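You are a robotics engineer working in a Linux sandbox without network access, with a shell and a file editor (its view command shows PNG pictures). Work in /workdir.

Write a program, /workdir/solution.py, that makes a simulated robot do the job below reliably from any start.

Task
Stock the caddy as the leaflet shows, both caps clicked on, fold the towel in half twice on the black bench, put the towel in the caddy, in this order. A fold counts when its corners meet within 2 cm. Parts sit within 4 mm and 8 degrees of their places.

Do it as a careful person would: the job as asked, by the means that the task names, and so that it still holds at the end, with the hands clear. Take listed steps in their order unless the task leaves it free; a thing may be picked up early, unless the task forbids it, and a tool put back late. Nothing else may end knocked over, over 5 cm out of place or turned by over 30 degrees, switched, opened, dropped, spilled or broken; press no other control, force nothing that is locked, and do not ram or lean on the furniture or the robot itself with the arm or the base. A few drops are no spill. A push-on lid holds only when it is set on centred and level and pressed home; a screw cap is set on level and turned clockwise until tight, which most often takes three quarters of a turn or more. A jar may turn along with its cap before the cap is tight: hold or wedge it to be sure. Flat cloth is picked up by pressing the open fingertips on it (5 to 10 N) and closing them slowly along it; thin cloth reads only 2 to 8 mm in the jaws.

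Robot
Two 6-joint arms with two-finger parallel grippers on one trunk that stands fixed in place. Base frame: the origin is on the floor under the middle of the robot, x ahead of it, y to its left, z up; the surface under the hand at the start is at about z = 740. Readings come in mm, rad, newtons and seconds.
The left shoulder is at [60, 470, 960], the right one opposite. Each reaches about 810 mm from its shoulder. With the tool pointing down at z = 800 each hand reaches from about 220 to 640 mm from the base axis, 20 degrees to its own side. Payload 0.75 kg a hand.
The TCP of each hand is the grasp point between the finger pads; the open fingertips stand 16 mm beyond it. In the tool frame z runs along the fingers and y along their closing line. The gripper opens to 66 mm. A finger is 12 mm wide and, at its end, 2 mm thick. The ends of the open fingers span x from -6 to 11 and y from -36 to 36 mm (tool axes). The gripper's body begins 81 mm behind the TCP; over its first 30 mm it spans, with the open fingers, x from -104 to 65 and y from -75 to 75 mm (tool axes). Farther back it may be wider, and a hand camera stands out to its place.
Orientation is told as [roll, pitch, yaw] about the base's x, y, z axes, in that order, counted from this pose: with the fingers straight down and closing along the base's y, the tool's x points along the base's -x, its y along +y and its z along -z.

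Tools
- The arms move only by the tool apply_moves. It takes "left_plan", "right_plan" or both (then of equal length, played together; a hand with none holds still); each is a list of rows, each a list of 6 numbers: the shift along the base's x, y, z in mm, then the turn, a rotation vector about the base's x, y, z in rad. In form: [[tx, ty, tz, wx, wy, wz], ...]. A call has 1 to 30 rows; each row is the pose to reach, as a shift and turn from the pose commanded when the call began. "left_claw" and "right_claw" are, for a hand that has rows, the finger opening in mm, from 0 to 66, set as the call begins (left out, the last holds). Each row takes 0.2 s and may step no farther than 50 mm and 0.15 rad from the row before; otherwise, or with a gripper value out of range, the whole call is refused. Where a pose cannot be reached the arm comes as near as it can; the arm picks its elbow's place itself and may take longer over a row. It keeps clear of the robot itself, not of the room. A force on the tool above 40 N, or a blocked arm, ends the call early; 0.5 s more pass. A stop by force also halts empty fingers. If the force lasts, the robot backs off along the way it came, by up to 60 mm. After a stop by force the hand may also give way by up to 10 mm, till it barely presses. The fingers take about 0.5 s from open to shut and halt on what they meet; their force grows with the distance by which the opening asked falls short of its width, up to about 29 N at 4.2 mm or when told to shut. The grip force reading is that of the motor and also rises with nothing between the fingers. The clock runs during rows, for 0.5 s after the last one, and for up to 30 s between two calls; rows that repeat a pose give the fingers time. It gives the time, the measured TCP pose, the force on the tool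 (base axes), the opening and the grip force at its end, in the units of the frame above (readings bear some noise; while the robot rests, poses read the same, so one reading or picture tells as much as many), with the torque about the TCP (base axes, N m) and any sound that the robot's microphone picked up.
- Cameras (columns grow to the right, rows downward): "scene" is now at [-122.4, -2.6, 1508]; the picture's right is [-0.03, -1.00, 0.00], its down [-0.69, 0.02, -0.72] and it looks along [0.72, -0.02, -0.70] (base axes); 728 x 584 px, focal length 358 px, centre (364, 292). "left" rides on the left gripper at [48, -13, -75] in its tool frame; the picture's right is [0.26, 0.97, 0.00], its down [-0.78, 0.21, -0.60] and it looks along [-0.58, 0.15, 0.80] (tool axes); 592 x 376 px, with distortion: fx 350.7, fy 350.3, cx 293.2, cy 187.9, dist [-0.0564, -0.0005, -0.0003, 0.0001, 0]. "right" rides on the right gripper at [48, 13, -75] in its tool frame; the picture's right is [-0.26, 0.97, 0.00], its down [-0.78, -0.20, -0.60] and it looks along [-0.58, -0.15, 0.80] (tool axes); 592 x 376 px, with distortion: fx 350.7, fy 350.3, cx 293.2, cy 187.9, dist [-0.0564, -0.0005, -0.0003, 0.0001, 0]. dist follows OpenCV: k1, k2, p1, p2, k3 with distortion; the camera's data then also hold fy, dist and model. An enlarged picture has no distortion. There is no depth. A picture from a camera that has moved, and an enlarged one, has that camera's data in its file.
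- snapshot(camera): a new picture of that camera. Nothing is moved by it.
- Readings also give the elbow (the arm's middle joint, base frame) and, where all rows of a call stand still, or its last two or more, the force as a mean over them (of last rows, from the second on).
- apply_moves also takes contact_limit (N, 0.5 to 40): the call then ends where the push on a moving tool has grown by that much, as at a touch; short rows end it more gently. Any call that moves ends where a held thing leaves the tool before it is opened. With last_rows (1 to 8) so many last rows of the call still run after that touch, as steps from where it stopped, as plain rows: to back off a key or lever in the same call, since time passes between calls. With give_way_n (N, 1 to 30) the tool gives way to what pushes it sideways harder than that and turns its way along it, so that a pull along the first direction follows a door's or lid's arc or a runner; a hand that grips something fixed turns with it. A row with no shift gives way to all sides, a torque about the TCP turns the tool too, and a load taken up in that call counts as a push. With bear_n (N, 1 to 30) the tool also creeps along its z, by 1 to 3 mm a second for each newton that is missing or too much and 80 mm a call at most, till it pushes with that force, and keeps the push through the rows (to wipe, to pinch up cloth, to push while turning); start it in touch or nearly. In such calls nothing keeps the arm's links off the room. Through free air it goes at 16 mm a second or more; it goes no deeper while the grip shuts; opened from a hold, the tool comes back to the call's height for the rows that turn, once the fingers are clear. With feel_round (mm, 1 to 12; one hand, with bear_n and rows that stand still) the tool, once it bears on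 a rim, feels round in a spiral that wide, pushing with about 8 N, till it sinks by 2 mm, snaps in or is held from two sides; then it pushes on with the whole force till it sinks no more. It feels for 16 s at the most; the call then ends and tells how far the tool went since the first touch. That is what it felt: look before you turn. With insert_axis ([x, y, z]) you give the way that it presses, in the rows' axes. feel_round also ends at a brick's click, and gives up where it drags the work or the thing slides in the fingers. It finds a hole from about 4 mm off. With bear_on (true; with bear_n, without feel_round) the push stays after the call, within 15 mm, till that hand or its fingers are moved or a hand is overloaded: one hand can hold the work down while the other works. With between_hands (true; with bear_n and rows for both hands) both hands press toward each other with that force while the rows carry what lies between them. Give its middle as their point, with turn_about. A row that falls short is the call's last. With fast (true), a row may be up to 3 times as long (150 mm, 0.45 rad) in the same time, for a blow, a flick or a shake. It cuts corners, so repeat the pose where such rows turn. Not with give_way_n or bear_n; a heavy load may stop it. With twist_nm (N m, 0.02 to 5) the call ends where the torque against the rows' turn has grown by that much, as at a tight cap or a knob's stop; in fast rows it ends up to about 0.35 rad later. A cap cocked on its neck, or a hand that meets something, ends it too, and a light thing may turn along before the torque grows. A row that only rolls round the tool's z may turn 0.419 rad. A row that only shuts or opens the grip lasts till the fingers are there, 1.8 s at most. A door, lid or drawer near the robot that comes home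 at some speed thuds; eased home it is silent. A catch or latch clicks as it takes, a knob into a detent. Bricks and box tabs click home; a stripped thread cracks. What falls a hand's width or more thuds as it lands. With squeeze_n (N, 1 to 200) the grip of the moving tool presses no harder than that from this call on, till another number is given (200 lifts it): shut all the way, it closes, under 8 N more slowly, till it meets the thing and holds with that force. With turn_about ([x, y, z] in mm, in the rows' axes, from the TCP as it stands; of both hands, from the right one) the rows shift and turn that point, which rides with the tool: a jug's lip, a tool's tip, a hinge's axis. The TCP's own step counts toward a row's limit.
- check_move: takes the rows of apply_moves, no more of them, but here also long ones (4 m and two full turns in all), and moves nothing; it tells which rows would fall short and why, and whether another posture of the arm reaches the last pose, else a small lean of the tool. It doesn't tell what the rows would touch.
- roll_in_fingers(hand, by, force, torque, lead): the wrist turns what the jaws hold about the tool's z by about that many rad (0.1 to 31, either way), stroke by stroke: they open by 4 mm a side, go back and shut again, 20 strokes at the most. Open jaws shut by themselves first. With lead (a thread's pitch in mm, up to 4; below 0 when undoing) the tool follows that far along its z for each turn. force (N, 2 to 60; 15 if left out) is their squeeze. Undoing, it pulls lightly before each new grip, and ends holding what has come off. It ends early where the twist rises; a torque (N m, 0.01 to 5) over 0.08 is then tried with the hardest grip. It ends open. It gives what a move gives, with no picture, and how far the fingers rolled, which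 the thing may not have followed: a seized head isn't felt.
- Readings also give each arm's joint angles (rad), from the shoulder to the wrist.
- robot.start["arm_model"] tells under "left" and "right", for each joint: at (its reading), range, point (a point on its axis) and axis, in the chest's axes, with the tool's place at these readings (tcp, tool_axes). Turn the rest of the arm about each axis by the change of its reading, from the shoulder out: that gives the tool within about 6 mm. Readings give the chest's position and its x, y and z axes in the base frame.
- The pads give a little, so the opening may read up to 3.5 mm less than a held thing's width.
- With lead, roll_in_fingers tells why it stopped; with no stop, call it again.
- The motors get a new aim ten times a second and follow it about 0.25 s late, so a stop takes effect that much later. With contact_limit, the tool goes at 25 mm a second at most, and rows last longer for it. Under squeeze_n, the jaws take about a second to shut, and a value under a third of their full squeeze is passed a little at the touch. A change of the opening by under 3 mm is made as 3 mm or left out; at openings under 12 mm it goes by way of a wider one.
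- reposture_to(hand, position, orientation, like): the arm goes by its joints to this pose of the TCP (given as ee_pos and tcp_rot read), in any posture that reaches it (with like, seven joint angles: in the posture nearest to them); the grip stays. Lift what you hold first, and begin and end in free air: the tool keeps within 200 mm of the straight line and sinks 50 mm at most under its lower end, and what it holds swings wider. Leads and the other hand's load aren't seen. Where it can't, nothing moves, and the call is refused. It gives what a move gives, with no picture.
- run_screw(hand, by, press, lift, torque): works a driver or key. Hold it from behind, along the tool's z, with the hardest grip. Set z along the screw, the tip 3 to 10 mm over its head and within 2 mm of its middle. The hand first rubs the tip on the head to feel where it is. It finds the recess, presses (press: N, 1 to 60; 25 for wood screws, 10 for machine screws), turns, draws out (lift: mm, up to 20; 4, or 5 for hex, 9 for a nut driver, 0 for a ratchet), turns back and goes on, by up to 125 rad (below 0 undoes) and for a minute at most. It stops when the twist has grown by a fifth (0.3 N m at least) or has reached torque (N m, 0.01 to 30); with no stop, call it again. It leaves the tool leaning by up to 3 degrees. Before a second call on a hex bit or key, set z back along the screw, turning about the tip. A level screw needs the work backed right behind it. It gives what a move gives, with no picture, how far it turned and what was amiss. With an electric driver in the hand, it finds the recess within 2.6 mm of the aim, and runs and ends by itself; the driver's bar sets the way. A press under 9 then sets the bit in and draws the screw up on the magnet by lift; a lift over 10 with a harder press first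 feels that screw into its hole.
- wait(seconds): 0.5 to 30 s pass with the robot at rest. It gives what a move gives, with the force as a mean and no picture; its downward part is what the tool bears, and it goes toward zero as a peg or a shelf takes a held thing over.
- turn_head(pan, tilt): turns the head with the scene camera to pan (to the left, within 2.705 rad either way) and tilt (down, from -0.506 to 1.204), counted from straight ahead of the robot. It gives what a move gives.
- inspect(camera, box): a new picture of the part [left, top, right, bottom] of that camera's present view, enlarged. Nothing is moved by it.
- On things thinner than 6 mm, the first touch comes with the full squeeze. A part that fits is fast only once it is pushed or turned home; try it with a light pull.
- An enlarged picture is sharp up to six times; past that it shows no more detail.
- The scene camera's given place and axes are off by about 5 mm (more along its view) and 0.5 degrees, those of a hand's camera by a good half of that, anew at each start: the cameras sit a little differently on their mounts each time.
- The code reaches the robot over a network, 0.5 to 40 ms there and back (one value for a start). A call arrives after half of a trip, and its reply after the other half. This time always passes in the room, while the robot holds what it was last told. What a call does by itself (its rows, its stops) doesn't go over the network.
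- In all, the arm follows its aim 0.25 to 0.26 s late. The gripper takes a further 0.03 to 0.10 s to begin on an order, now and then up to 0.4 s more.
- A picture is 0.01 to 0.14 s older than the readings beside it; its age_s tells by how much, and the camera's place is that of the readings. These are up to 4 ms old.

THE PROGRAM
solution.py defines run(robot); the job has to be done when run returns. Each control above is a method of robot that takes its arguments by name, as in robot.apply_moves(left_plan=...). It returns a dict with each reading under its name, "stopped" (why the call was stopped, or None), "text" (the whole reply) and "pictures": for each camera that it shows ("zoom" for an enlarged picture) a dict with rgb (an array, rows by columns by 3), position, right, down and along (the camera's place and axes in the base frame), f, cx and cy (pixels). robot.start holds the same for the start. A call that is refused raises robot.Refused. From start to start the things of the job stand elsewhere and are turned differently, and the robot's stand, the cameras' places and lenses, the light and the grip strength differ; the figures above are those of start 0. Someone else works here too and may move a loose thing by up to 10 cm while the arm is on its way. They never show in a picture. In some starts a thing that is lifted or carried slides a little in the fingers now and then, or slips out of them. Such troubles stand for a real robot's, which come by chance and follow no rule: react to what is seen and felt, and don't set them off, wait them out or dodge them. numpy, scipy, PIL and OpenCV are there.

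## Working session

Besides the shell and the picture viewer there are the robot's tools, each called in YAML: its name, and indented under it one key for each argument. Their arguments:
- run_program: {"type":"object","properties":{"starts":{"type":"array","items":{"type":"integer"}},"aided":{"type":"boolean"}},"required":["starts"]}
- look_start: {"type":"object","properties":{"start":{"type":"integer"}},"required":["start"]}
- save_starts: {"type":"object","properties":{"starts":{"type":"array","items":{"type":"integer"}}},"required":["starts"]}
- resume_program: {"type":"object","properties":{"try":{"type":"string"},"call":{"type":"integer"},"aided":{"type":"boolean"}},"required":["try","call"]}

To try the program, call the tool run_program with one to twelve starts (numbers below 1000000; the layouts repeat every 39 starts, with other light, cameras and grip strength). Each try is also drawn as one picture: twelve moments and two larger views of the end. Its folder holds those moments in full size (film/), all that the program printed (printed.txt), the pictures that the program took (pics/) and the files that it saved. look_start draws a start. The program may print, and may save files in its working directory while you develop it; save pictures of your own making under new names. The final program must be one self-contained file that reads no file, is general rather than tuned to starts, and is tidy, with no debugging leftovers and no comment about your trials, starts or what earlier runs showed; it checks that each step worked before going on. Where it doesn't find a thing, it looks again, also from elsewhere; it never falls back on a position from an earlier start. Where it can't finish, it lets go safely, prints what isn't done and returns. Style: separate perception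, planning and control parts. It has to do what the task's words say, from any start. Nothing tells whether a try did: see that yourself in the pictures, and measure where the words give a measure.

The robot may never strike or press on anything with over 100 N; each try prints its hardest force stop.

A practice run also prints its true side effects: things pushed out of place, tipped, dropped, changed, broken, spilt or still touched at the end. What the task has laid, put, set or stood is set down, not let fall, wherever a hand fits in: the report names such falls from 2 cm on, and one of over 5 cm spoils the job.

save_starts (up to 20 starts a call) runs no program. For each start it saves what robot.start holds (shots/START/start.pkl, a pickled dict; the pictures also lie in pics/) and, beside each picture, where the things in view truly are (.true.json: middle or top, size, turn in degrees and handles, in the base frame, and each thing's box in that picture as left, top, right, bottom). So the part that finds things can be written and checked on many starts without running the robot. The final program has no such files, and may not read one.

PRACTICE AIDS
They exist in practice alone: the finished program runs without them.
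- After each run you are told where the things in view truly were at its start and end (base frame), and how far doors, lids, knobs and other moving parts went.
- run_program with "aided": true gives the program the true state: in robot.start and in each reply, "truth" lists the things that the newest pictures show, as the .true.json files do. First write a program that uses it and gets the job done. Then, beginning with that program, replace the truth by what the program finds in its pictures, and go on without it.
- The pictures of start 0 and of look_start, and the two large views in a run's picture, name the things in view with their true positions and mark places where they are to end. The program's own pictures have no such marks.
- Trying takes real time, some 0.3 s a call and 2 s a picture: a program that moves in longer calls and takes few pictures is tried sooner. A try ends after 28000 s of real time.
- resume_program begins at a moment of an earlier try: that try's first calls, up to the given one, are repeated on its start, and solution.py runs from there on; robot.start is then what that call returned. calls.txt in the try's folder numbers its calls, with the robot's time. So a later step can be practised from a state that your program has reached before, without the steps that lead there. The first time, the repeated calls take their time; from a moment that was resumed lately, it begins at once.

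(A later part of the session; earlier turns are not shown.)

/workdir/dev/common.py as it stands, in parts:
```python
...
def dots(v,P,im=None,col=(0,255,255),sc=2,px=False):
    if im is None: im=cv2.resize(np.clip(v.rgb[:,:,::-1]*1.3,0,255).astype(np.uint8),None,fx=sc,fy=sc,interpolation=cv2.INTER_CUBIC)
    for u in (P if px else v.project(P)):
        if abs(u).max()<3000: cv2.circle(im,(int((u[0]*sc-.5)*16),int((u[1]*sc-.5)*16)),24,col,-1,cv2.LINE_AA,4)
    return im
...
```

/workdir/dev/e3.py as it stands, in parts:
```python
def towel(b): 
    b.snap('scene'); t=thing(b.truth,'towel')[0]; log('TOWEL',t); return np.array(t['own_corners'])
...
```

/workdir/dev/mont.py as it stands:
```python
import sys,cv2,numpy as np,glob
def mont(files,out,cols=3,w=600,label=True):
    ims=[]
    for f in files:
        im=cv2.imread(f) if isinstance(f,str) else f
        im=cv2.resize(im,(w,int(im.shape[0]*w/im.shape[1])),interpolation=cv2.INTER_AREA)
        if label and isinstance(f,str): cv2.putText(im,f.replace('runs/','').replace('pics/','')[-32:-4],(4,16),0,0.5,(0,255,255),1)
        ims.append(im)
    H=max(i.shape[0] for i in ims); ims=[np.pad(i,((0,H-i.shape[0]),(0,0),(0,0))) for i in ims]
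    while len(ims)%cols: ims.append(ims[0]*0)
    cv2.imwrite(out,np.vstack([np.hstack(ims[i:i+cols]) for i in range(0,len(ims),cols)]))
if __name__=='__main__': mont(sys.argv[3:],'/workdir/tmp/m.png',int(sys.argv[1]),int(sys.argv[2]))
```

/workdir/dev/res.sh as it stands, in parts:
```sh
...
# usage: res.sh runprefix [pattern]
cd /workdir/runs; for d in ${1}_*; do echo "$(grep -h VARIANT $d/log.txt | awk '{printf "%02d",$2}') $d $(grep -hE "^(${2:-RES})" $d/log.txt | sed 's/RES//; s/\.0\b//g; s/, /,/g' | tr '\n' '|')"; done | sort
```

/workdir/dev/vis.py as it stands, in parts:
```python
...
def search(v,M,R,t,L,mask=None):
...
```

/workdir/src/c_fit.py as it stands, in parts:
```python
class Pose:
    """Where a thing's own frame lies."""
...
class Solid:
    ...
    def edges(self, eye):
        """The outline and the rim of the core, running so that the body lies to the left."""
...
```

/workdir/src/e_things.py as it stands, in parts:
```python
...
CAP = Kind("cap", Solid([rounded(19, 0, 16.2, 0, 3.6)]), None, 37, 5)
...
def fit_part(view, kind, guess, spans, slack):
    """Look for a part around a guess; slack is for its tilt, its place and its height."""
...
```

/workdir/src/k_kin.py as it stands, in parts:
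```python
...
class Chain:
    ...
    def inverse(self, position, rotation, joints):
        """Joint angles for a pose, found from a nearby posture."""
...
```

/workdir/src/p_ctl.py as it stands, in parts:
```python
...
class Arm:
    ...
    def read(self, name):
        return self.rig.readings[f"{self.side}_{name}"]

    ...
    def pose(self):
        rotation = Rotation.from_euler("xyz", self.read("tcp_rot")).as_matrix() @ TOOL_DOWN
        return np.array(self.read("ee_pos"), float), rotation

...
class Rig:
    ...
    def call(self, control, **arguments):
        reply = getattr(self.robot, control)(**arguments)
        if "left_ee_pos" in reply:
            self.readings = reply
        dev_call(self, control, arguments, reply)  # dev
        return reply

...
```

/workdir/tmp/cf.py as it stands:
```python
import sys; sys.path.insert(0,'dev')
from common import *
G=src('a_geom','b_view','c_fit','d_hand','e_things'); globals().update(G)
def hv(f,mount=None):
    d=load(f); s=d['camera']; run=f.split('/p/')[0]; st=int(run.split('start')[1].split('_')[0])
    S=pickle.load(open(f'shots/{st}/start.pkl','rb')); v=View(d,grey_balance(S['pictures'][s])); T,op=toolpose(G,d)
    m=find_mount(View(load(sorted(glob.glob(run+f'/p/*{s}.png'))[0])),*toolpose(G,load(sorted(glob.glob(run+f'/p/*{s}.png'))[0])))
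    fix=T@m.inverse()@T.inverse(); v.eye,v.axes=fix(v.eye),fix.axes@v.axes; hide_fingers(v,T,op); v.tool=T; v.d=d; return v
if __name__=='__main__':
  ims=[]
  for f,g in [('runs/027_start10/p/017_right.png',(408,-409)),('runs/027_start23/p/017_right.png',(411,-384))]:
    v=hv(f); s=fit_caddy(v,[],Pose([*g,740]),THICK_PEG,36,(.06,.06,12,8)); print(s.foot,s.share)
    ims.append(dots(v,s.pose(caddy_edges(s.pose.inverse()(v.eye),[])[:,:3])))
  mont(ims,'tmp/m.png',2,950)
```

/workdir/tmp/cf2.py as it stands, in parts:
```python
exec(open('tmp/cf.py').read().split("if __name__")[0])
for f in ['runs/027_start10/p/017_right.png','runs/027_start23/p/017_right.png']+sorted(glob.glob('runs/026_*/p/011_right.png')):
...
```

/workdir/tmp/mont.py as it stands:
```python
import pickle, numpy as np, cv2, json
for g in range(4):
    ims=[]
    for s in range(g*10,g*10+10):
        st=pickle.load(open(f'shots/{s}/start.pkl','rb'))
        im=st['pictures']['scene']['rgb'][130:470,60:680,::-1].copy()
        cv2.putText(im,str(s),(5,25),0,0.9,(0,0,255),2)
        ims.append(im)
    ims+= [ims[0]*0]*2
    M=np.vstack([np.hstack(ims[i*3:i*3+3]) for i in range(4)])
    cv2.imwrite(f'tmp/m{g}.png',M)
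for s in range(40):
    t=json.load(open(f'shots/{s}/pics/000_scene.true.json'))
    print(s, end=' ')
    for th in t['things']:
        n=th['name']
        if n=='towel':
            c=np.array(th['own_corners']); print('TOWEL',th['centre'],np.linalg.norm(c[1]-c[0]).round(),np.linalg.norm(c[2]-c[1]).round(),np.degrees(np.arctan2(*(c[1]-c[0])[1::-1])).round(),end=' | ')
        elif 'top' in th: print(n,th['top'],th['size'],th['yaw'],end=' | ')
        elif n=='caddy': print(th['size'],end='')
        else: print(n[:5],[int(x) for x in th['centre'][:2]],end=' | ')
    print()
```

```bash
cd /workdir
for d in runs/030_*; do grep -E "^(drop from|relay)" $d/log.txt | sed -E 's/relay.*lean/L/; s/drop from \[\[[^,]*,[^,]*, ([0-9.]+)\], ([0-9]+)\]/\1 t\2;/' | tr '\n' ' '; echo; done
show(){ awk -v a=$2 -v b=$3 '/^ # /{n=$2} n>=a&&n<=b' runs/$1/log.txt | grep -v "^scene caddy" | cut -c1-190; }; show 030_start5 122 143; echo; show 030_start35 280 316
```

```text
L 0.0 746.0 t1; L 0.0 748.5 t1; L 0.0 747.5 t0; L 0.0 745.0 t1; L 0.0 749.0 t0; L 0.0 745.0 t1; 
L 0.24 752.0 t2; L 0.24 752.5 t1; L 0.2 749.5 t1; L 0.2 750.0 t1; L 0.2 752.0 t1; L 0.24 755.0 t1; 
L 0.08 746.0 t0; L 0.68 752.5 t1; L 0.16 747.5 t0; L 0.16 745.0 t1; L 0.16 749.0 t2; L 0.0 751.0 t0; 
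L 0.0 748.0 t1; L 0.04 L 0.0 752.5 t5; L -0.2 751.5 t0; L 0.0 749.0 t1; L 0.0 752.0 t1; L 0.04 750.0 t1; 
L 0.0 747.0 t0; L 0.0 748.5 t0; L 0.52 750.5 t0; L 0.0 748.0 t0; L 0.0 750.0 t1; L 0.0 753.0 t1; 
L 0.44 750.0 t0; L 0.28 753.5 t2; L 0.28 748.5 t1; L 0.68 754.0 t6; L 0.28 754.0 t2; L 0.36 755.0 t1; 
L 0.0 750.0 t1; L 0.0 750.5 t1; L 0.2 753.5 t1; L 0.0 749.0 t1; L 0.0 752.0 t1; L -0.28 751.0 t2; 
L 0.0 750.0 t2; L -0.2 749.5 t1; L 0.0 751.5 t1; L 0.0 748.0 t1; L 0.0 750.0 t1; L 0.08 748.0 t1; 744.0 t2; 
L 0.32 744.0 t1; L 0.2 750.5 t2; L 0.28 745.5 t1; L 0.24 744.0 t2; L 0.28 747.0 t2; 
L 0.0 748.0 t0; L 0.0 751.5 t1; 
L 0.2 746.0 t1; L 0.68 749.5 t1; L 0.28 745.5 t1; L 0.28 746.0 t1; L 0.28 749.0 t0; L 0.28 749.0 t1; 
L 0.0 745.0 t2; L 0.08 746.5 t0; L 0.08 746.5 t3; L 0.08 744.0 t1; L 0.08 747.0 t1; L 0.0 744.0 t1; 
 # 123 134.8 apply R [622.4, -382.1, 815.5] F [3.3, 0.5, -4.1] op 65.5  
true miss [0.6, 0.0, -0.5] 0
 # 124 137.9 apply R [340.0, -480.2, 1028.0] F [6.7, 0.7, 1.8] op 65.5  
survey cap [579.9, 334.4, 740.0] 0.69 cap [355.9, 316.1, 740.0] 0.64 blue tape [569.0, 229.5, 740.0] 0.2 bag roll [768.0, 293.3, 740.0] 0.46 red tape [617.4, -367.9, 770.0] 0.59
RES seated red [2.52, -2.1, -1.59] 0.18 0.79 0.76
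survey cap [580.0, 334.4, 740.0] 0.7 cap [355.9, 316.1, 740.0] 0.68 blue tape [568.8, 229.9, 740.0] 0.2 bag roll [768.0, 293.4, 740.0] 0.47
scene blue tape [568.3, 230.5, 740.0] d [-0.57, 0.58, -0.0] q 0.58 0.52 96 tilt 0.0 ERR [-8.74, 4.53, 0.49] 0
scene, bare blue tape [568.2, 230.5, 740.0] d [-0.59, 0.57, -0.0] q 1.0 0.99 49 tilt 0.1 ERR [-8.75, 4.52, 0.5] 0
grasp left blue tape [568.2, 230.5, 740.0] yaw -1.5 lean 0.0 shift -16
 # 131 174.0 apply L [573.5, 234.6, 830.6] F [-15.1, 7.3, 0.6] op 66.1 {'left_claw': 66.0} 
below blue tape [581.2, 219.2, 743.6] d [6.16, 0.56, 3.51] q 0.94 1.0 54 tilt 3.1 ERR [4.19, -6.76, 4.11] 0
 # 133 175.4 apply L [583.2, 229.8, 789.2] F [-5.3, 2.3, 2.5] op 66.1  
 # 134 176.3 apply L [577.6, 233.5, 781.4] F [3.7, -1.8, 1.4] op 66.1  
 # 135 177.0 apply L [578.6, 233.3, 786.4] F [-4.0, 1.3, -2.3] op 66.1  
settled 2 [1.65]
below blue tape [578.9, 220.2, 743.1] d [-2.34, 0.98, -0.01] q 1.0 1.0 58 tilt 3.6 ERR [1.86, -5.79, 3.59] 0
 # 137 178.3 apply L [578.1, 234.0, 764.9] F [1.3, -0.7, 2.8] op 66.1  
settled 0 [0.34]
sight blue tape [577.6, 220.4, 742.2] d [-1.31, 0.19, -0.88] q 0.98 1.0 60 tilt 3.6 ERR [0.55, -5.59, 2.72] 0
miss [-1.53, 0.37, -0.68]
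 # 139 179.5 apply L [576.3, 235.5, 761.3] F [-10.0, 4.8, 2.4] op 0.0 {'left_claw': 0.0, 'squeeze_n': 200} 
 # 140 180.6 apply L [576.6, 235.4, 760.0] F [2.6, -0.8, 1.6] op 66.1 {'left_claw': 66.0} 
RES FAIL 140 blu the fingers did not close on the blue tape
 # 142 185.8 apply L [340.4, 479.2, 1029.4] F [6.8, 0.7, 1.7] op 66.1  
survey cap [579.9, 334.4, 740.0] 0.71 cap [355.9, 316.0, 740.0] 0.67 bag roll [768.0, 293.3, 740.0] 0.46
RES FAIL 144 blu the blue tape is not to be seen
survey cap [580.0, 334.4, 740.0] 0.7 cap [355.9, 316.1, 740.0] 0.68 bag roll [768.1, 293.4, 740.0] 0.46
RES FAIL 147 blu the blue tape is not to be seen
survey cap [579.9, 334.4, 740.0] 0.7 cap [355.9, 316.1, 740.0] 0.66 bag roll [768.0, 293.4, 740.0] 0.46
RES FAIL 150 blu the blue tape is not to be seen
survey cap [580.0, 334.5, 740.0] 0.72 cap [355.9, 316.1, 740.0] 0.69 bag roll [768.1, 293.4, 740.0] 0.46
RES FAIL 153 blu the blue tape is not to be seen
survey cap [580.0, 334.4, 740.0] 0.71 cap [355.9, 316.1, 740.0] 0.69 bag roll [768.0, 293.4, 740.0] 0.47
RES FAIL 156 blu the blue tape is not to be seen
survey cap [580.0, 334.4, 740.0] 0.7 cap [355.9, 316.1, 740.0] 0.67 bag roll [768.0, 293.3, 740.0] 0.46
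RES done 2 185.8 400.3 311.4

 # 285 294.2 apply L [632.4, 175.8, 832.8] F [-6.4, 5.6, 2.4] op 52.8 {'left_claw': 53} 
below cap [696.0, 173.5, 734.1] d [-1.48, 8.84, -6.98] q 1.0 0.81 44 tilt 2.0 ERR [-0.98, 12.54, -5.87] 0
 # 287 296.0 apply L [674.7, 174.0, 778.7] F [-14.3, 6.0, 3.3] op 52.8  
 # 288 296.8 apply L [676.0, 175.0, 779.0] F [12.2, -7.0, -6.2] op 52.8  
 # 289 297.5 apply L [675.5, 177.7, 782.0] F [14.5, -7.9, -5.2] op 52.8  
settled 2 [1.93]
below cap [698.7, 172.6, 736.4] d [2.71, -0.95, -1.74] q 0.78 0.47 64 tilt 3.4 ERR [1.73, 11.58, -3.64] 0
 # 291 298.8 apply L [695.6, 173.0, 757.4] F [-16.3, 8.0, 5.2] op 52.8  
settled 0 [1.81]
sight cap [718.1, 169.9, 731.5] d [19.38, -2.7, -4.88] q 0.62 0.57 64 tilt 3.8 ERR [21.1, 8.9, -8.5] 0
miss [18.16, -2.3, -3.61]
RES FAIL 292 cap the cap moved away from the fingers
 # 294 303.1 apply L [340.2, 479.1, 1028.8] F [6.4, -0.1, 2.0] op 52.8  
survey cap [699.8, 149.3, 740.0] 0.6
scene cap [699.8, 149.0, 740.0] d [-0.07, -0.33, 0.0] q 0.88 0.68 64 tilt 0.1 ERR [2.76, -12.02, -0.01] 0
grasp left cap [699.8, 149.0, 740.0] yaw -0.18 lean 0.72 shift 0.0
 # 298 309.4 apply L [631.7, 176.6, 831.8] F [-8.5, 6.6, 2.3] op 52.8 {'left_claw': 53} 
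below cap [695.7, 173.7, 734.4] d [-1.84, 8.96, -6.7] q 1.0 0.81 45 tilt 1.9 ERR [-1.32, 12.65, -5.6] 0
 # 300 311.2 apply L [673.9, 174.7, 777.9] F [-11.7, 6.9, 4.1] op 52.8  
 # 301 312.0 apply L [676.9, 176.5, 778.9] F [14.0, -8.7, -5.3] op 52.8  
 # 302 312.7 apply L [675.2, 179.1, 781.6] F [14.3, -7.9, -6.6] op 52.8  
settled 2 [2.16]
below cap [698.7, 172.5, 736.3] d [3.0, -1.17, -1.83] q 0.8 0.47 64 tilt 4.3 ERR [1.68, 11.48, -3.72] 0
 # 304 314.0 apply L [694.0, 168.7, 757.6] F [-17.2, 9.2, 6.6] op 52.8  
 # 305 314.7 apply L [697.6, 173.7, 757.7] F [13.7, -9.3, -5.4] op 52.8  
settled 1 [3.41]
sight cap [717.9, 170.2, 731.4] d [19.19, -2.27, -4.9] q 0.62 0.58 64 tilt 4.0 ERR [20.9, 9.2, -8.6] 0
miss [15.92, -2.68, -4.02]
RES FAIL 306 cap the cap moved away from the fingers
 # 308 319.0 apply L [340.3, 477.5, 1028.9] F [6.3, -1.3, 2.2] op 52.8  
survey cap [699.8, 149.3, 740.0] 0.61
scene cap [699.7, 149.0, 740.0] d [-0.11, -0.36, 0.0] q 0.88 0.67 64 tilt 0.2 ERR [2.72, -12.02, -0.01] 0
grasp left cap [699.7, 149.0, 740.0] yaw -0.18 lean 0.72 shift 0.0
 # 312 325.4 apply L [633.2, 176.3, 832.5] F [-5.9, 5.1, 3.3] op 52.8 {'left_claw': 53} 
below cap [695.9, 173.4, 734.2] d [-1.61, 8.72, -6.93] q 1.0 0.82 43 tilt 1.9 ERR [-1.13, 12.42, -5.82] 0
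 # 314 327.2 apply L [673.6, 173.5, 778.3] F [-13.0, 6.2, 3.3] op 52.8  
 # 315 327.9 apply L [676.2, 177.2, 780.8] F [13.6, -8.3, -4.6] op 52.8  
settled 1 [1.99]
below cap [713.8, 173.9, 729.9] d [17.91, 0.51, -8.21] q 0.45 0.62 64 tilt 3.4 ERR [16.78, 12.94, -10.1] 0
RES FAIL 316 cap the cap is not where it was
```

```bash
cd /workdir; python3 dev/mont.py 3 600 runs/030_start35/p/{286,290,292}_left.png runs/030_start5/p/130_zoom.png runs/030_start5/p/{136,138}_left.png; ls runs/030_start5/p | tail -22 | tr '\n' ' '
```

```text
149_zoom.json 149_zoom.png 150_zoom.json 150_zoom.png 151_zoom.json 151_zoom.png 152_zoom.json 152_zoom.png 153_zoom.json 153_zoom.png 154_zoom.json 154_zoom.png 155_zoom.json 155_zoom.png 156_zoom.json 156_zoom.png 157_zoom.json 157_zoom.png 158_zoom.json 158_zoom.png 159_zoom.json 159_zoom.png 
```

View /workdir/tmp/m.png

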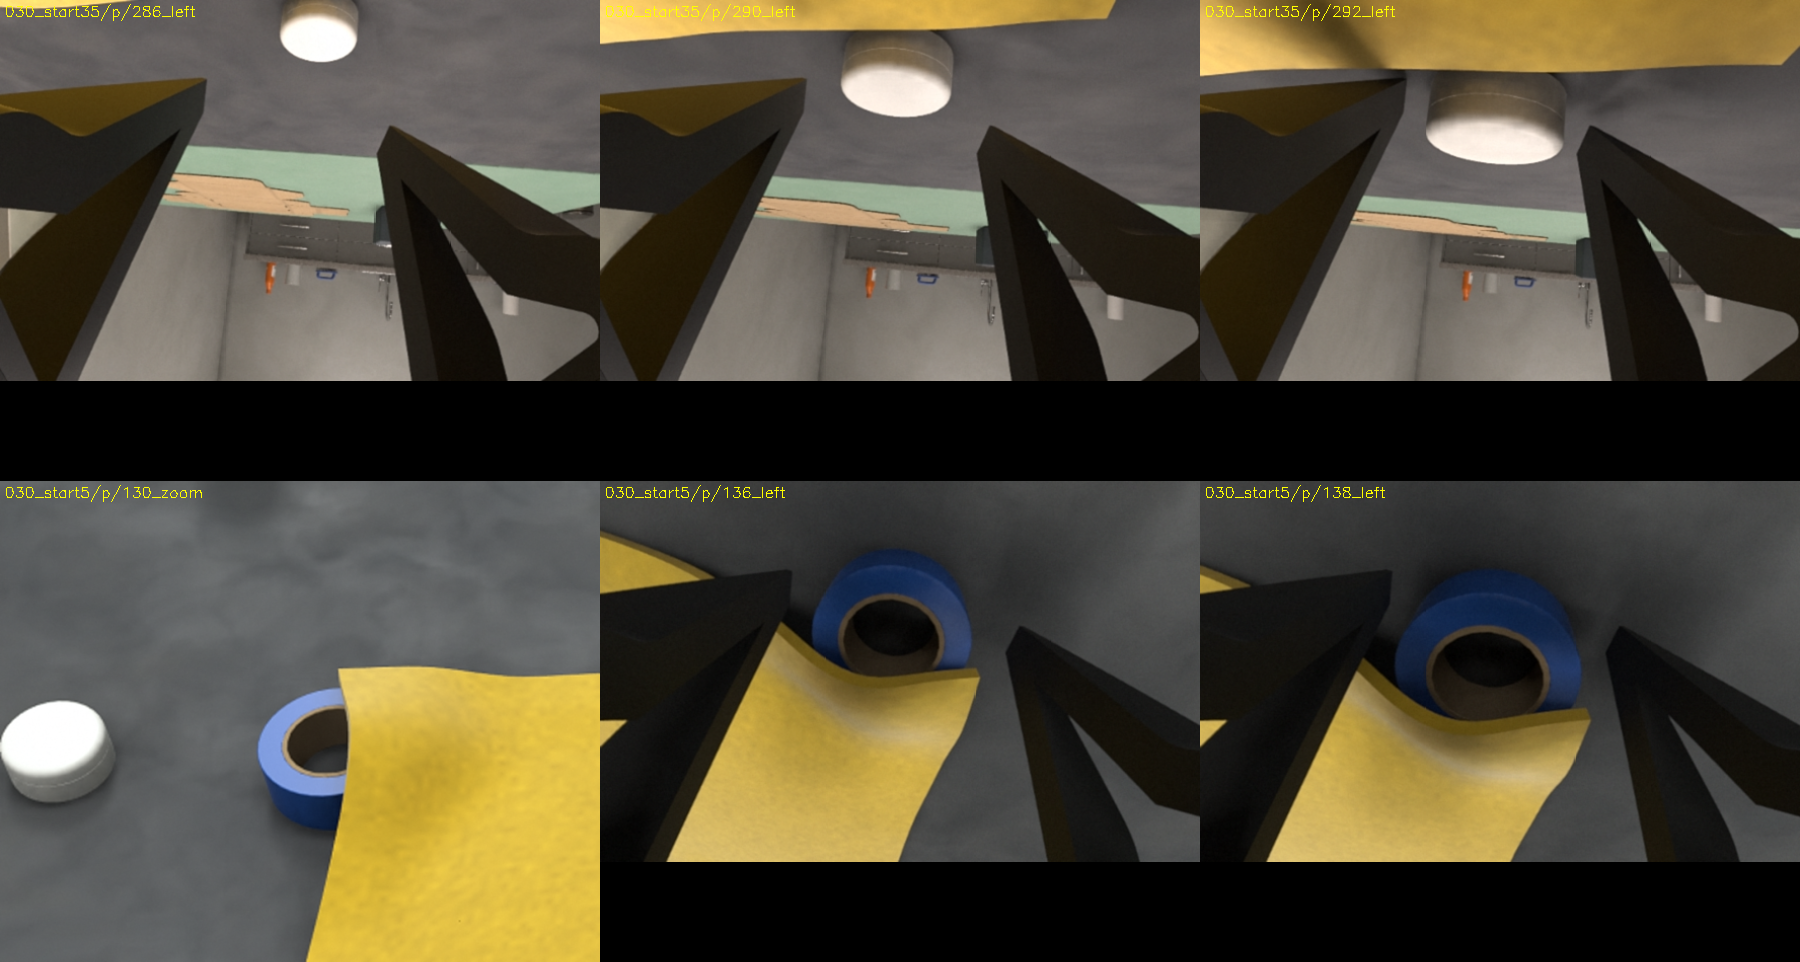

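```bash
cd /workdir; show(){ awk -v a=$2 -v b=$3 '/^ # /{n=$2} n>=a&&n<=b' runs/$1/log.txt | grep -v "^scene caddy" | cut -c1-220; }; show 030_start32 355 364 | grep -v settled; show 030_start7 305 308;  python3 - <<'E'
import glob,re,numpy as np
S={};M={}
for f in glob.glob('runs/030_*/log.txt'):
    L=open(f).read().split('\n')
    for i,l in enumerate(L):
        m=re.match(r'RES seated (\w+) (\[.*?\]) (\S+) (\S+) (\S+)',l)
        if m: S.setdefault(m[1],[]).append(eval(m[2])+[float(m[4]),float(m[5])])
        if l.startswith('lower') and any(x.startswith('true miss') for x in L[i-3:i]):
            t=[x for x in L[i-3:i] if x.startswith('true miss')][-1]; k=[x for x in L[:i] if x.startswith('held')][-1].split()[1]
            v=eval(t[10:t.index(']')+1]); M.setdefault(k,[]).append((round(np.hypot(*v[:2]),1),int(t.split()[-1])))
for k,v in S.items(): v=np.array(v); print(k,len(v),v.min(0),v.max(0))
for k,v in M.items(): print(k,sorted(v)[::-1])
E
grep -c feel_round runs/030_*/log.txt | tr '\n' ' '
```

```text
 # 356 357.7 apply R [310.4, -13.2, 766.2] F [0.4, 2.0, -0.5] op 36.8 {'right_claw': 0.0, 'squeeze_n': 200} 
carry at 50.4
 # 357 361.7 apply R [440.7, -433.0, 811.4] F [-7.7, -0.3, 1.4] op 36.8  
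held cap [1.5, 0.0, 20.2] d [-0.06, 0.06, 0.19] dax [-1.02, -0.69, 0.02] q 1.0 1.0 45 true [440.0, -432.0, 790.0] 1
track [349.5, -418.9, 740.1] yaw -0.5 tilt 0.6 q 0.81 0.93 369 true [360.0, -425.0, 744.0] -90.0
 # 360 363.9 apply R [524.5, -432.4, 855.4] F [-9.4, 0.3, -0.3] op 36.8  
 # 361 364.6 apply R [524.6, -432.9, 846.7] F [2.1, 0.2, 2.3] op 36.8  
held cap [1.9, -0.0, 20.0] d [0.35, -0.06, -0.19] dax [-0.58, -0.42, 0.02] q 1.0 1.0 45 true [523.0, -432.0, 825.0] 3
above [370.0, -424.5, 742.9] yaw -0.2 tilt 0.0 q 0.36 0.44 58 d [9.06, 3.72, 0.53] true [360.0, -425.0, 744.0] -90.0
line up miss [-0.17, -0.3, 14.26] tilt 0.88
true miss [0.6, -3.0, 15.0] 3
 # 363 365.8 apply R [527.4, -434.2, 838.3] F [2.1, -1.3, 13.7] op 36.8  
lower 69.0 lag [2.85, -1.82, 6.85]
 # 364 380.9 apply R [519.2, -439.5, 837.2] F [-4.6, -1.0, 12.8] op 36.4 {'bear_n': 8, 'insert_axis': [0.0, 0.0, -1.0], 'feel_round': 5} ['the right tool went since the first touch: [-8.5, -5.5, -0.8]']
RES FAIL 364 cap the cap does not go on
carry at 105.2
 # 305 303.3 apply L [513.8, 302.4, 835.6] F [-6.0, 2.2, 0.9] op 52.7 {'left_claw': 53} 
below cap [532.3, 293.9, 741.4] d [-0.64, -1.47, 0.25] q 1.0 0.95 64 tilt 0.5 ERR [-0.66, 0.86, 1.38] 0
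 # 307 305.1 apply L [526.7, 296.1, 783.5] F [-6.8, 3.2, 3.6] op 52.7  
settled 0 [0.55]
below cap [555.4, 302.0, 746.1] d [23.1, 8.1, 4.7] q 0.47 0.08 58 tilt 0.5 ERR [-63.6, -15.0, 6.1] 0
RES FAIL 308 cap the cap is not where it was
bru 12 [-2.55 -3.21 -3.97  0.74  0.8 ] [2.61 1.77 4.99 0.98 0.92]
red 12 [-1.8  -2.1  -1.59  0.61  0.75] [2.52 1.62 2.82 0.83 0.78]
blu 11 [-3.02 -2.3  -1.74  0.7   0.99] [1.87 1.82 5.04 1.   1.  ]
bag 11 [-2.66 -0.78 -2.5   0.79  0.88] [2.95 2.58 3.57 0.96 0.91]
cap 22 [-2.96 -1.97 -3.72  0.33  0.48] [2.86 1.64 4.56 1.   1.  ]
brush [(np.float64(2.6), 1), (np.float64(2.4), 1), (np.float64(2.4), 0), (np.float64(2.1), 1), (np.float64(1.7), 1), (np.float64(1.7), 1), (np.float64(1.7), 1), (np.float64(1.4), 1), (np.float64(1.4), 0), (np.float64(0.4), 2), (np.float64(0.4), 1), (np.float64(0.4), 1)]
red [(np.float64(1.9), 1), (np.float64(1.9), 1), (np.float64(1.9), 1), (np.float64(1.6), 1), (np.float64(1.6), 1), (np.float64(1.6), 1), (np.float64(1.6), 1), (np.float64(1.2), 1), (np.float64(1.2), 1), (np.float64(1.1), 1), (np.float64(0.6), 2), (np.float64(0.6), 0)]
blue [(np.float64(3.3), 1), (np.float64(2.8), 2), (np.float64(2.6), 1), (np.float64(2.6), 1), (np.float64(2.6), 1), (np.float64(1.9), 1), (np.float64(1.7), 2), (np.float64(1.6), 1), (np.float64(1.6), 1), (np.float64(1.6), 1), (np.float64(1.2), 2)]
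bag [(np.float64(5.2), 3), (np.float64(3.6), 1), (np.float64(2.7), 1), (np.float64(2.6), 2), (np.float64(2.6), 2), (np.float64(2.1), 2), (np.float64(1.7), 1), (np.float64(1.6), 1), (np.float64(1.6), 1), (np.float64(1.6), 1), (np.float64(0.7), 1)]
cap [(np.float64(4.6), 1), (np.float64(4.1), 4), (np.float64(4.0), 2), (np.float64(3.1), 3), (np.float64(3.0), 2), (np.float64(2.6), 2), (np.float64(2.6), 2), (np.float64(2.6), 1), (np.float64(2.6), 1), (np.float64(2.4), 1), (np.float64(1.7), 4), (np.float64(1.7), 3), (np.float64(1.7), 1), (np.float64(1.6), 2), (np.float64(1.6), 1), (np.float64(1.5), 1), (np.float64(1.2), 0), (np.float64(0.8), 2), (np.float64(0.8), 1), (np.float64(0.7), 2), (np.float64(0.7), 1), (np.float64(0.6), 2)]
runs/030_start10/log.txt:3 runs/030_start13/log.txt:2 runs/030_start17/log.txt:2 runs/030_start18/log.txt:2 runs/030_start2/log.txt:2 runs/030_start29/log.txt:3 runs/030_start3/log.txt:2 runs/030_start32/log.txt:2 runs/030_start35/log.txt:1 runs/030_start5/log.txt:0 runs/030_start7/log.txt:1 runs/030_start8/log.txt:2 
```

```bash
cd /workdir; cat > tmp/cp.py <<'E'
exec(open('tmp/cf.py').read().split("if __name__")[0])
import functools
def fit2(view, kind, guess, spans, slack):
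    a=fit_part(view,kind,guess,spans,slack); b=fit_part(view,kind,guess,(0,0,0),slack)
    return a,b
ims=[]
for f,g in [('runs/030_start35/p/290_left.png',(696,173.5,738)),('runs/030_start35/p/292_left.png',(698.7,172.6,736.4)),('runs/030_start35/p/306_left.png',(698.7,172.6,736.4)),('runs/030_start35/p/316_left.png',(695.9,173.4,738))]:
    v=hv(f)
    for s in fit2(v,CAP,Pose(g),(20,20,4),(.04,8,6)): print(s.foot,round(s.share,2),round(s.contrast,2),end=' | ')
    print()
    im=dots(v,s.pose(CAP.solid.edges(s.pose.inverse()(v.eye))[:,:3]),sc=3); ims.append(im[:600,500:1300])
mont(ims,'tmp/m.png',4,450)
E
python3 tmp/cp.py
```

```text
[698.73 172.58 736.36] 0.78 0.47 | [698.65 172.59 736.41] 0.78 0.47 | 
[718.72 170.   731.21] 0.64 0.57 | [700.16 171.31 736.6 ] 0.75 0.19 | 
[718.69 170.07 731.05] 0.58 0.57 | [700.46 171.71 736.38] 0.69 0.21 | 
[715.04 173.75 729.1 ] 0.44 0.61 | [698.87 172.51 736.24] 0.78 0.45 | 
```

View /workdir/tmp/m.png

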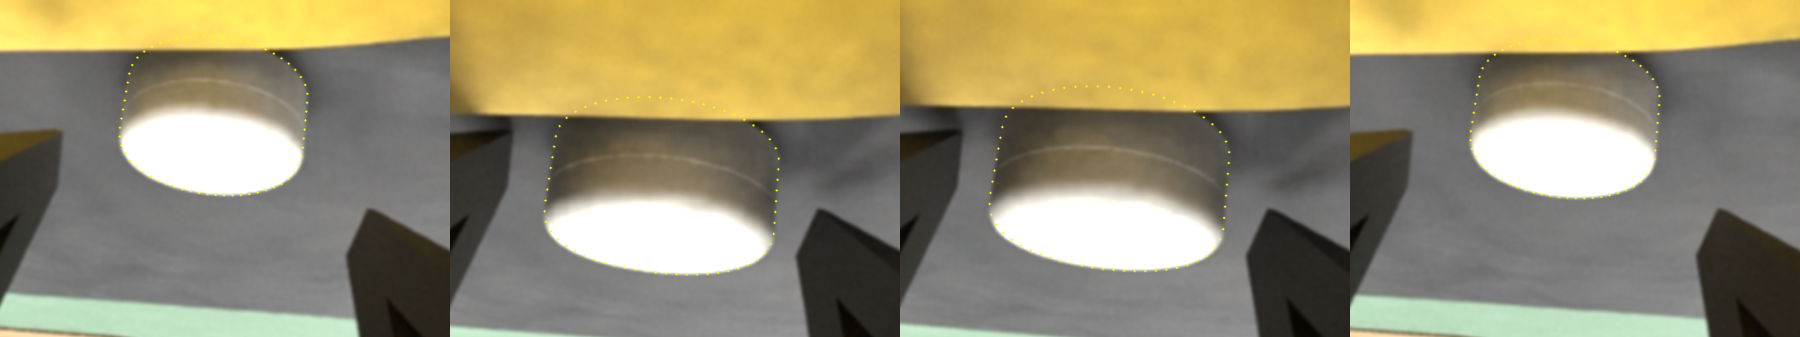

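```bash
cd /workdir; for s in 10 29 13; do grep -E "^(above|line up|true miss|lower|held cap| # .*bear_n)" runs/030_start$s/log.txt | awk '/^held cap/{f=1} f' | grep -v ^held | sed -E 's/true \[.*//; s/.insert_axis.: \[0.0, 0.0, -1.0\]//; s/stopped in row [0-9] .right hand.: //; s/; the commanded.*one//' | cut -c1-210; echo; done; python3 - <<'E'
import glob,re,numpy as np
for f in sorted(glob.glob('runs/030_*/log.txt')):
    print(f[9:17],[float(re.search(r' q (\S+)',l)[1]) for l in open(f) if l.startswith('above')])
E
```

```text
above [410.5, -426.8, 740.6] yaw 0.2 tilt 0.1 q 0.92 0.93 77 d [-0.53, -1.9, -1.17] 
line up miss [1.17, 0.6, 14.26] tilt 0.43
true miss [1.6, 0.6, 13.5] 1
above [410.7, -426.9, 740.5] yaw 0.4 tilt 0.2 q 0.86 0.94 81 d [0.14, 0.2, 0.03] 
line up miss [0.02, -0.31, 16.24] tilt 0.09
true miss [0.6, -1.4, 14.5] 1
lower 90.5 lag [1.43, 0.15, 8.93]
 # 300 291.0 apply R [577.9, -500.1, 857.2] F [-4.8, 0.7, 1.3] op 36.3 {'bear_n': 8, , 'feel_round': 5} ['the right tool went since the first touch: [-1.5, 0.8, -6.7]', 'heard: snap', 'it sank and bears again, 
true miss [-0.4, 0.6, 0.5] 0
above [411.8, -423.6, 741.1] yaw -0.5 tilt 0.0 q 0.72 0.47 32 d [-1.72, -0.46, -0.78] 
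line up miss [1.17, -0.08, 15.45] tilt 0.68
true miss [4.6, 0.0, 15.0] 1
lower 69.0 lag [2.0, 0.24, 8.18]
 # 353 356.3 apply R [581.3, -427.9, 836.6] F [10.0, -0.2, 7.8] op 36.4 {'bear_n': 8, , 'feel_round': 5} ['the right tool went since the first touch: [-0.9, -0.1, -4.2]']
 # 354 358.4 apply R [581.5, -428.2, 835.3] F [-3.2, -0.3, 23.7] op 36.4 {'bear_n': 22, } 
 # 355 365.0 apply R [576.5, -428.7, 831.5] F [-0.8, -1.3, 1.9] op 36.4 {'bear_n': 22, , 'feel_round': 4} ['the right tool went since the first touch: [-4.5, -0.6, -4.8]', 'heard: snap', 'it sank and bears agai
true miss [-0.4, 0.0, 0.0] 0

above [513.5, -383.8, 742.9] yaw 0.7 tilt 0.2 q 0.84 0.82 44 d [1.69, -4.96, 0.73] 
line up miss [-1.86, 4.4, 16.18] tilt 0.75
true miss [0.6, 3.6, 16.5] 2
above [513.1, -384.7, 742.4] yaw 1.1 tilt 0.2 q 0.9 0.73 39 d [-0.34, 0.1, -0.33] 
line up miss [0.6, -0.15, 14.83] tilt 0.39
true miss [2.6, -1.4, 15.5] 2
lower 90.5 lag [1.89, -2.3, 8.53]
 # 289 298.3 apply R [671.3, -455.1, 859.4] F [-9.4, 0.2, -0.2] op 36.5 {'bear_n': 8, , 'feel_round': 5} ['the right tool went since the first touch: [-7.5, 3.0, -8.0]', 'it sank and bears again, or is held fro
 # 290 300.4 apply R [681.3, -456.2, 858.8] F [-7.6, -0.4, 20.7] op 36.5 {'bear_n': 22, } ['heard: snap']
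true miss [-0.66, 0.77, 0.5] 0
above [513.2, -386.0, 743.0] yaw 1.0 tilt 0.0 q 1.0 0.73 36 d [3.3, -5.42, 0.41] 
line up miss [-4.04, 5.78, 11.34] tilt 1.53
true miss [-2.39, 3.21, 12.0] 2
above [513.7, -386.6, 742.5] yaw 1.0 tilt 0.0 q 0.97 0.75 37 d [0.49, -0.5, -0.49] 
line up miss [-0.86, -0.55, 16.2] tilt 1.06
true miss [1.49, -3.86, 15.0] 4
lower 69.0 lag [2.4, -1.37, 8.4]
 # 343 357.2 apply R [675.0, -386.2, 838.7] F [1.0, 0.2, 3.0] op 36.6 {'bear_n': 8, , 'feel_round': 5} ['the right tool went since the first touch: [-3.8, 3.0, -5.0]', 'it sank and bears again, or is held from 
 # 344 359.3 apply R [682.7, -386.0, 838.6] F [-6.6, -1.4, 19.9] op 36.5 {'bear_n': 22, } 
 # 345 361.6 apply R [677.6, -386.3, 834.4] F [-3.3, 0.2, -1.0] op 36.5 {'bear_n': 22, , 'feel_round': 4} ['the right tool went since the first touch: [-4.7, -0.3, -4.9]', 'heard: snap', 'it sank and bears agai
true miss [-0.42, 1.17, 0.0] 0

above [463.0, -374.5, 741.2] yaw -0.5 tilt 0.1 q 0.84 0.96 79 d [1.98, 3.29, -1.32] 
line up miss [-2.21, -3.85, 17.67] tilt 1.05
true miss [-1.4, -2.4, 16.5] 2
above [462.4, -374.6, 742.0] yaw -0.2 tilt 0.3 q 0.74 0.97 78 d [-0.67, 0.7, 0.95] 
line up miss [-0.25, -0.28, 13.02] tilt 1.18
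true miss [0.6, 1.6, 13.5] 3
lower 90.5 lag [1.7, -1.15, 8.1]
 # 305 294.1 apply R [622.5, -450.2, 855.3] F [-7.4, -0.2, 0.3] op 36.4 {'bear_n': 8, , 'feel_round': 5} ['the right tool went since the first touch: [-4.5, 0.4, -7.8]', 'heard: snap', 'it sank and bears again,
true miss [-0.4, 1.6, 0.5] 0
above [462.6, -372.1, 742.1] yaw -1.5 tilt 0.1 q 0.72 0.42 36 d [1.5, 2.79, -0.83] 
line up miss [-1.6, -3.8, 17.7] tilt 0.83
true miss [0.6, -3.0, 18.0] 2
above [462.3, -372.0, 742.2] yaw -1.6 tilt 0.0 q 0.78 0.44 37 d [-0.28, -0.15, 0.06] 
line up miss [-0.42, 0.56, 15.52] tilt 0.56
true miss [1.6, 2.0, 16.0] 1
lower 69.0 lag [2.31, 0.32, 7.42]
 # 360 360.8 apply R [622.5, -380.8, 828.6] F [-1.5, -0.6, 1.8] op 37.0 {'bear_n': 8, , 'feel_round': 5} ['the right tool went since the first touch: [-4.5, -1.0, -8.5]', 'heard: snap', 'it sank and bears again
true miss [-0.4, 0.0, 0.0] 0

start10/ [0.84, 0.82, 0.87, 0.84, 0.87, 0.87, 0.85, 0.94, 0.94, 0.92, 0.86, 0.72]
start13/ [0.83, 0.79, 0.88, 0.84, 0.86, 0.9, 0.86, 0.89, 0.85, 0.98, 0.97, 0.97, 0.84, 0.74, 0.72, 0.78]
start17/ [0.73, 0.8, 0.74, 0.72, 0.77, 0.79, 0.94, 0.93, 0.88, 0.94, 0.97]
start18/ [0.8, 0.84, 0.8, 0.87, 0.94, 0.85, 0.86, 0.56]
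start2/l [0.81, 0.74, 0.8, 0.85, 0.78, 0.85, 0.95, 0.93, 0.94, 0.57]
start29/ [0.59, 0.81, 0.84, 0.87, 0.81, 0.87, 0.86, 0.85, 1.0, 0.46, 0.84, 0.9, 1.0, 0.97]
start3/l [0.83, 0.84, 0.84, 0.79, 0.91, 0.85, 0.91, 0.78, 0.74]
start32/ [0.78, 0.77, 0.75, 0.87, 0.89, 0.83, 0.87, 0.89, 0.92, 0.82, 0.85, 0.36, 0.29]
start35/ [0.8, 0.83, 0.83, 0.83, 0.87, 0.99, 0.89, 0.88, 0.84, 0.85]
start5/l [0.73, 0.83, 0.82, 0.87, 0.87]
start7/l [0.79, 0.81, 0.68, 0.76, 0.78, 0.82, 0.88, 0.88, 0.9, 0.8, 0.79, 0.67]
start8/l [0.83, 0.8, 0.67, 0.81, 0.93, 0.94, 0.85, 0.88, 0.66]
```

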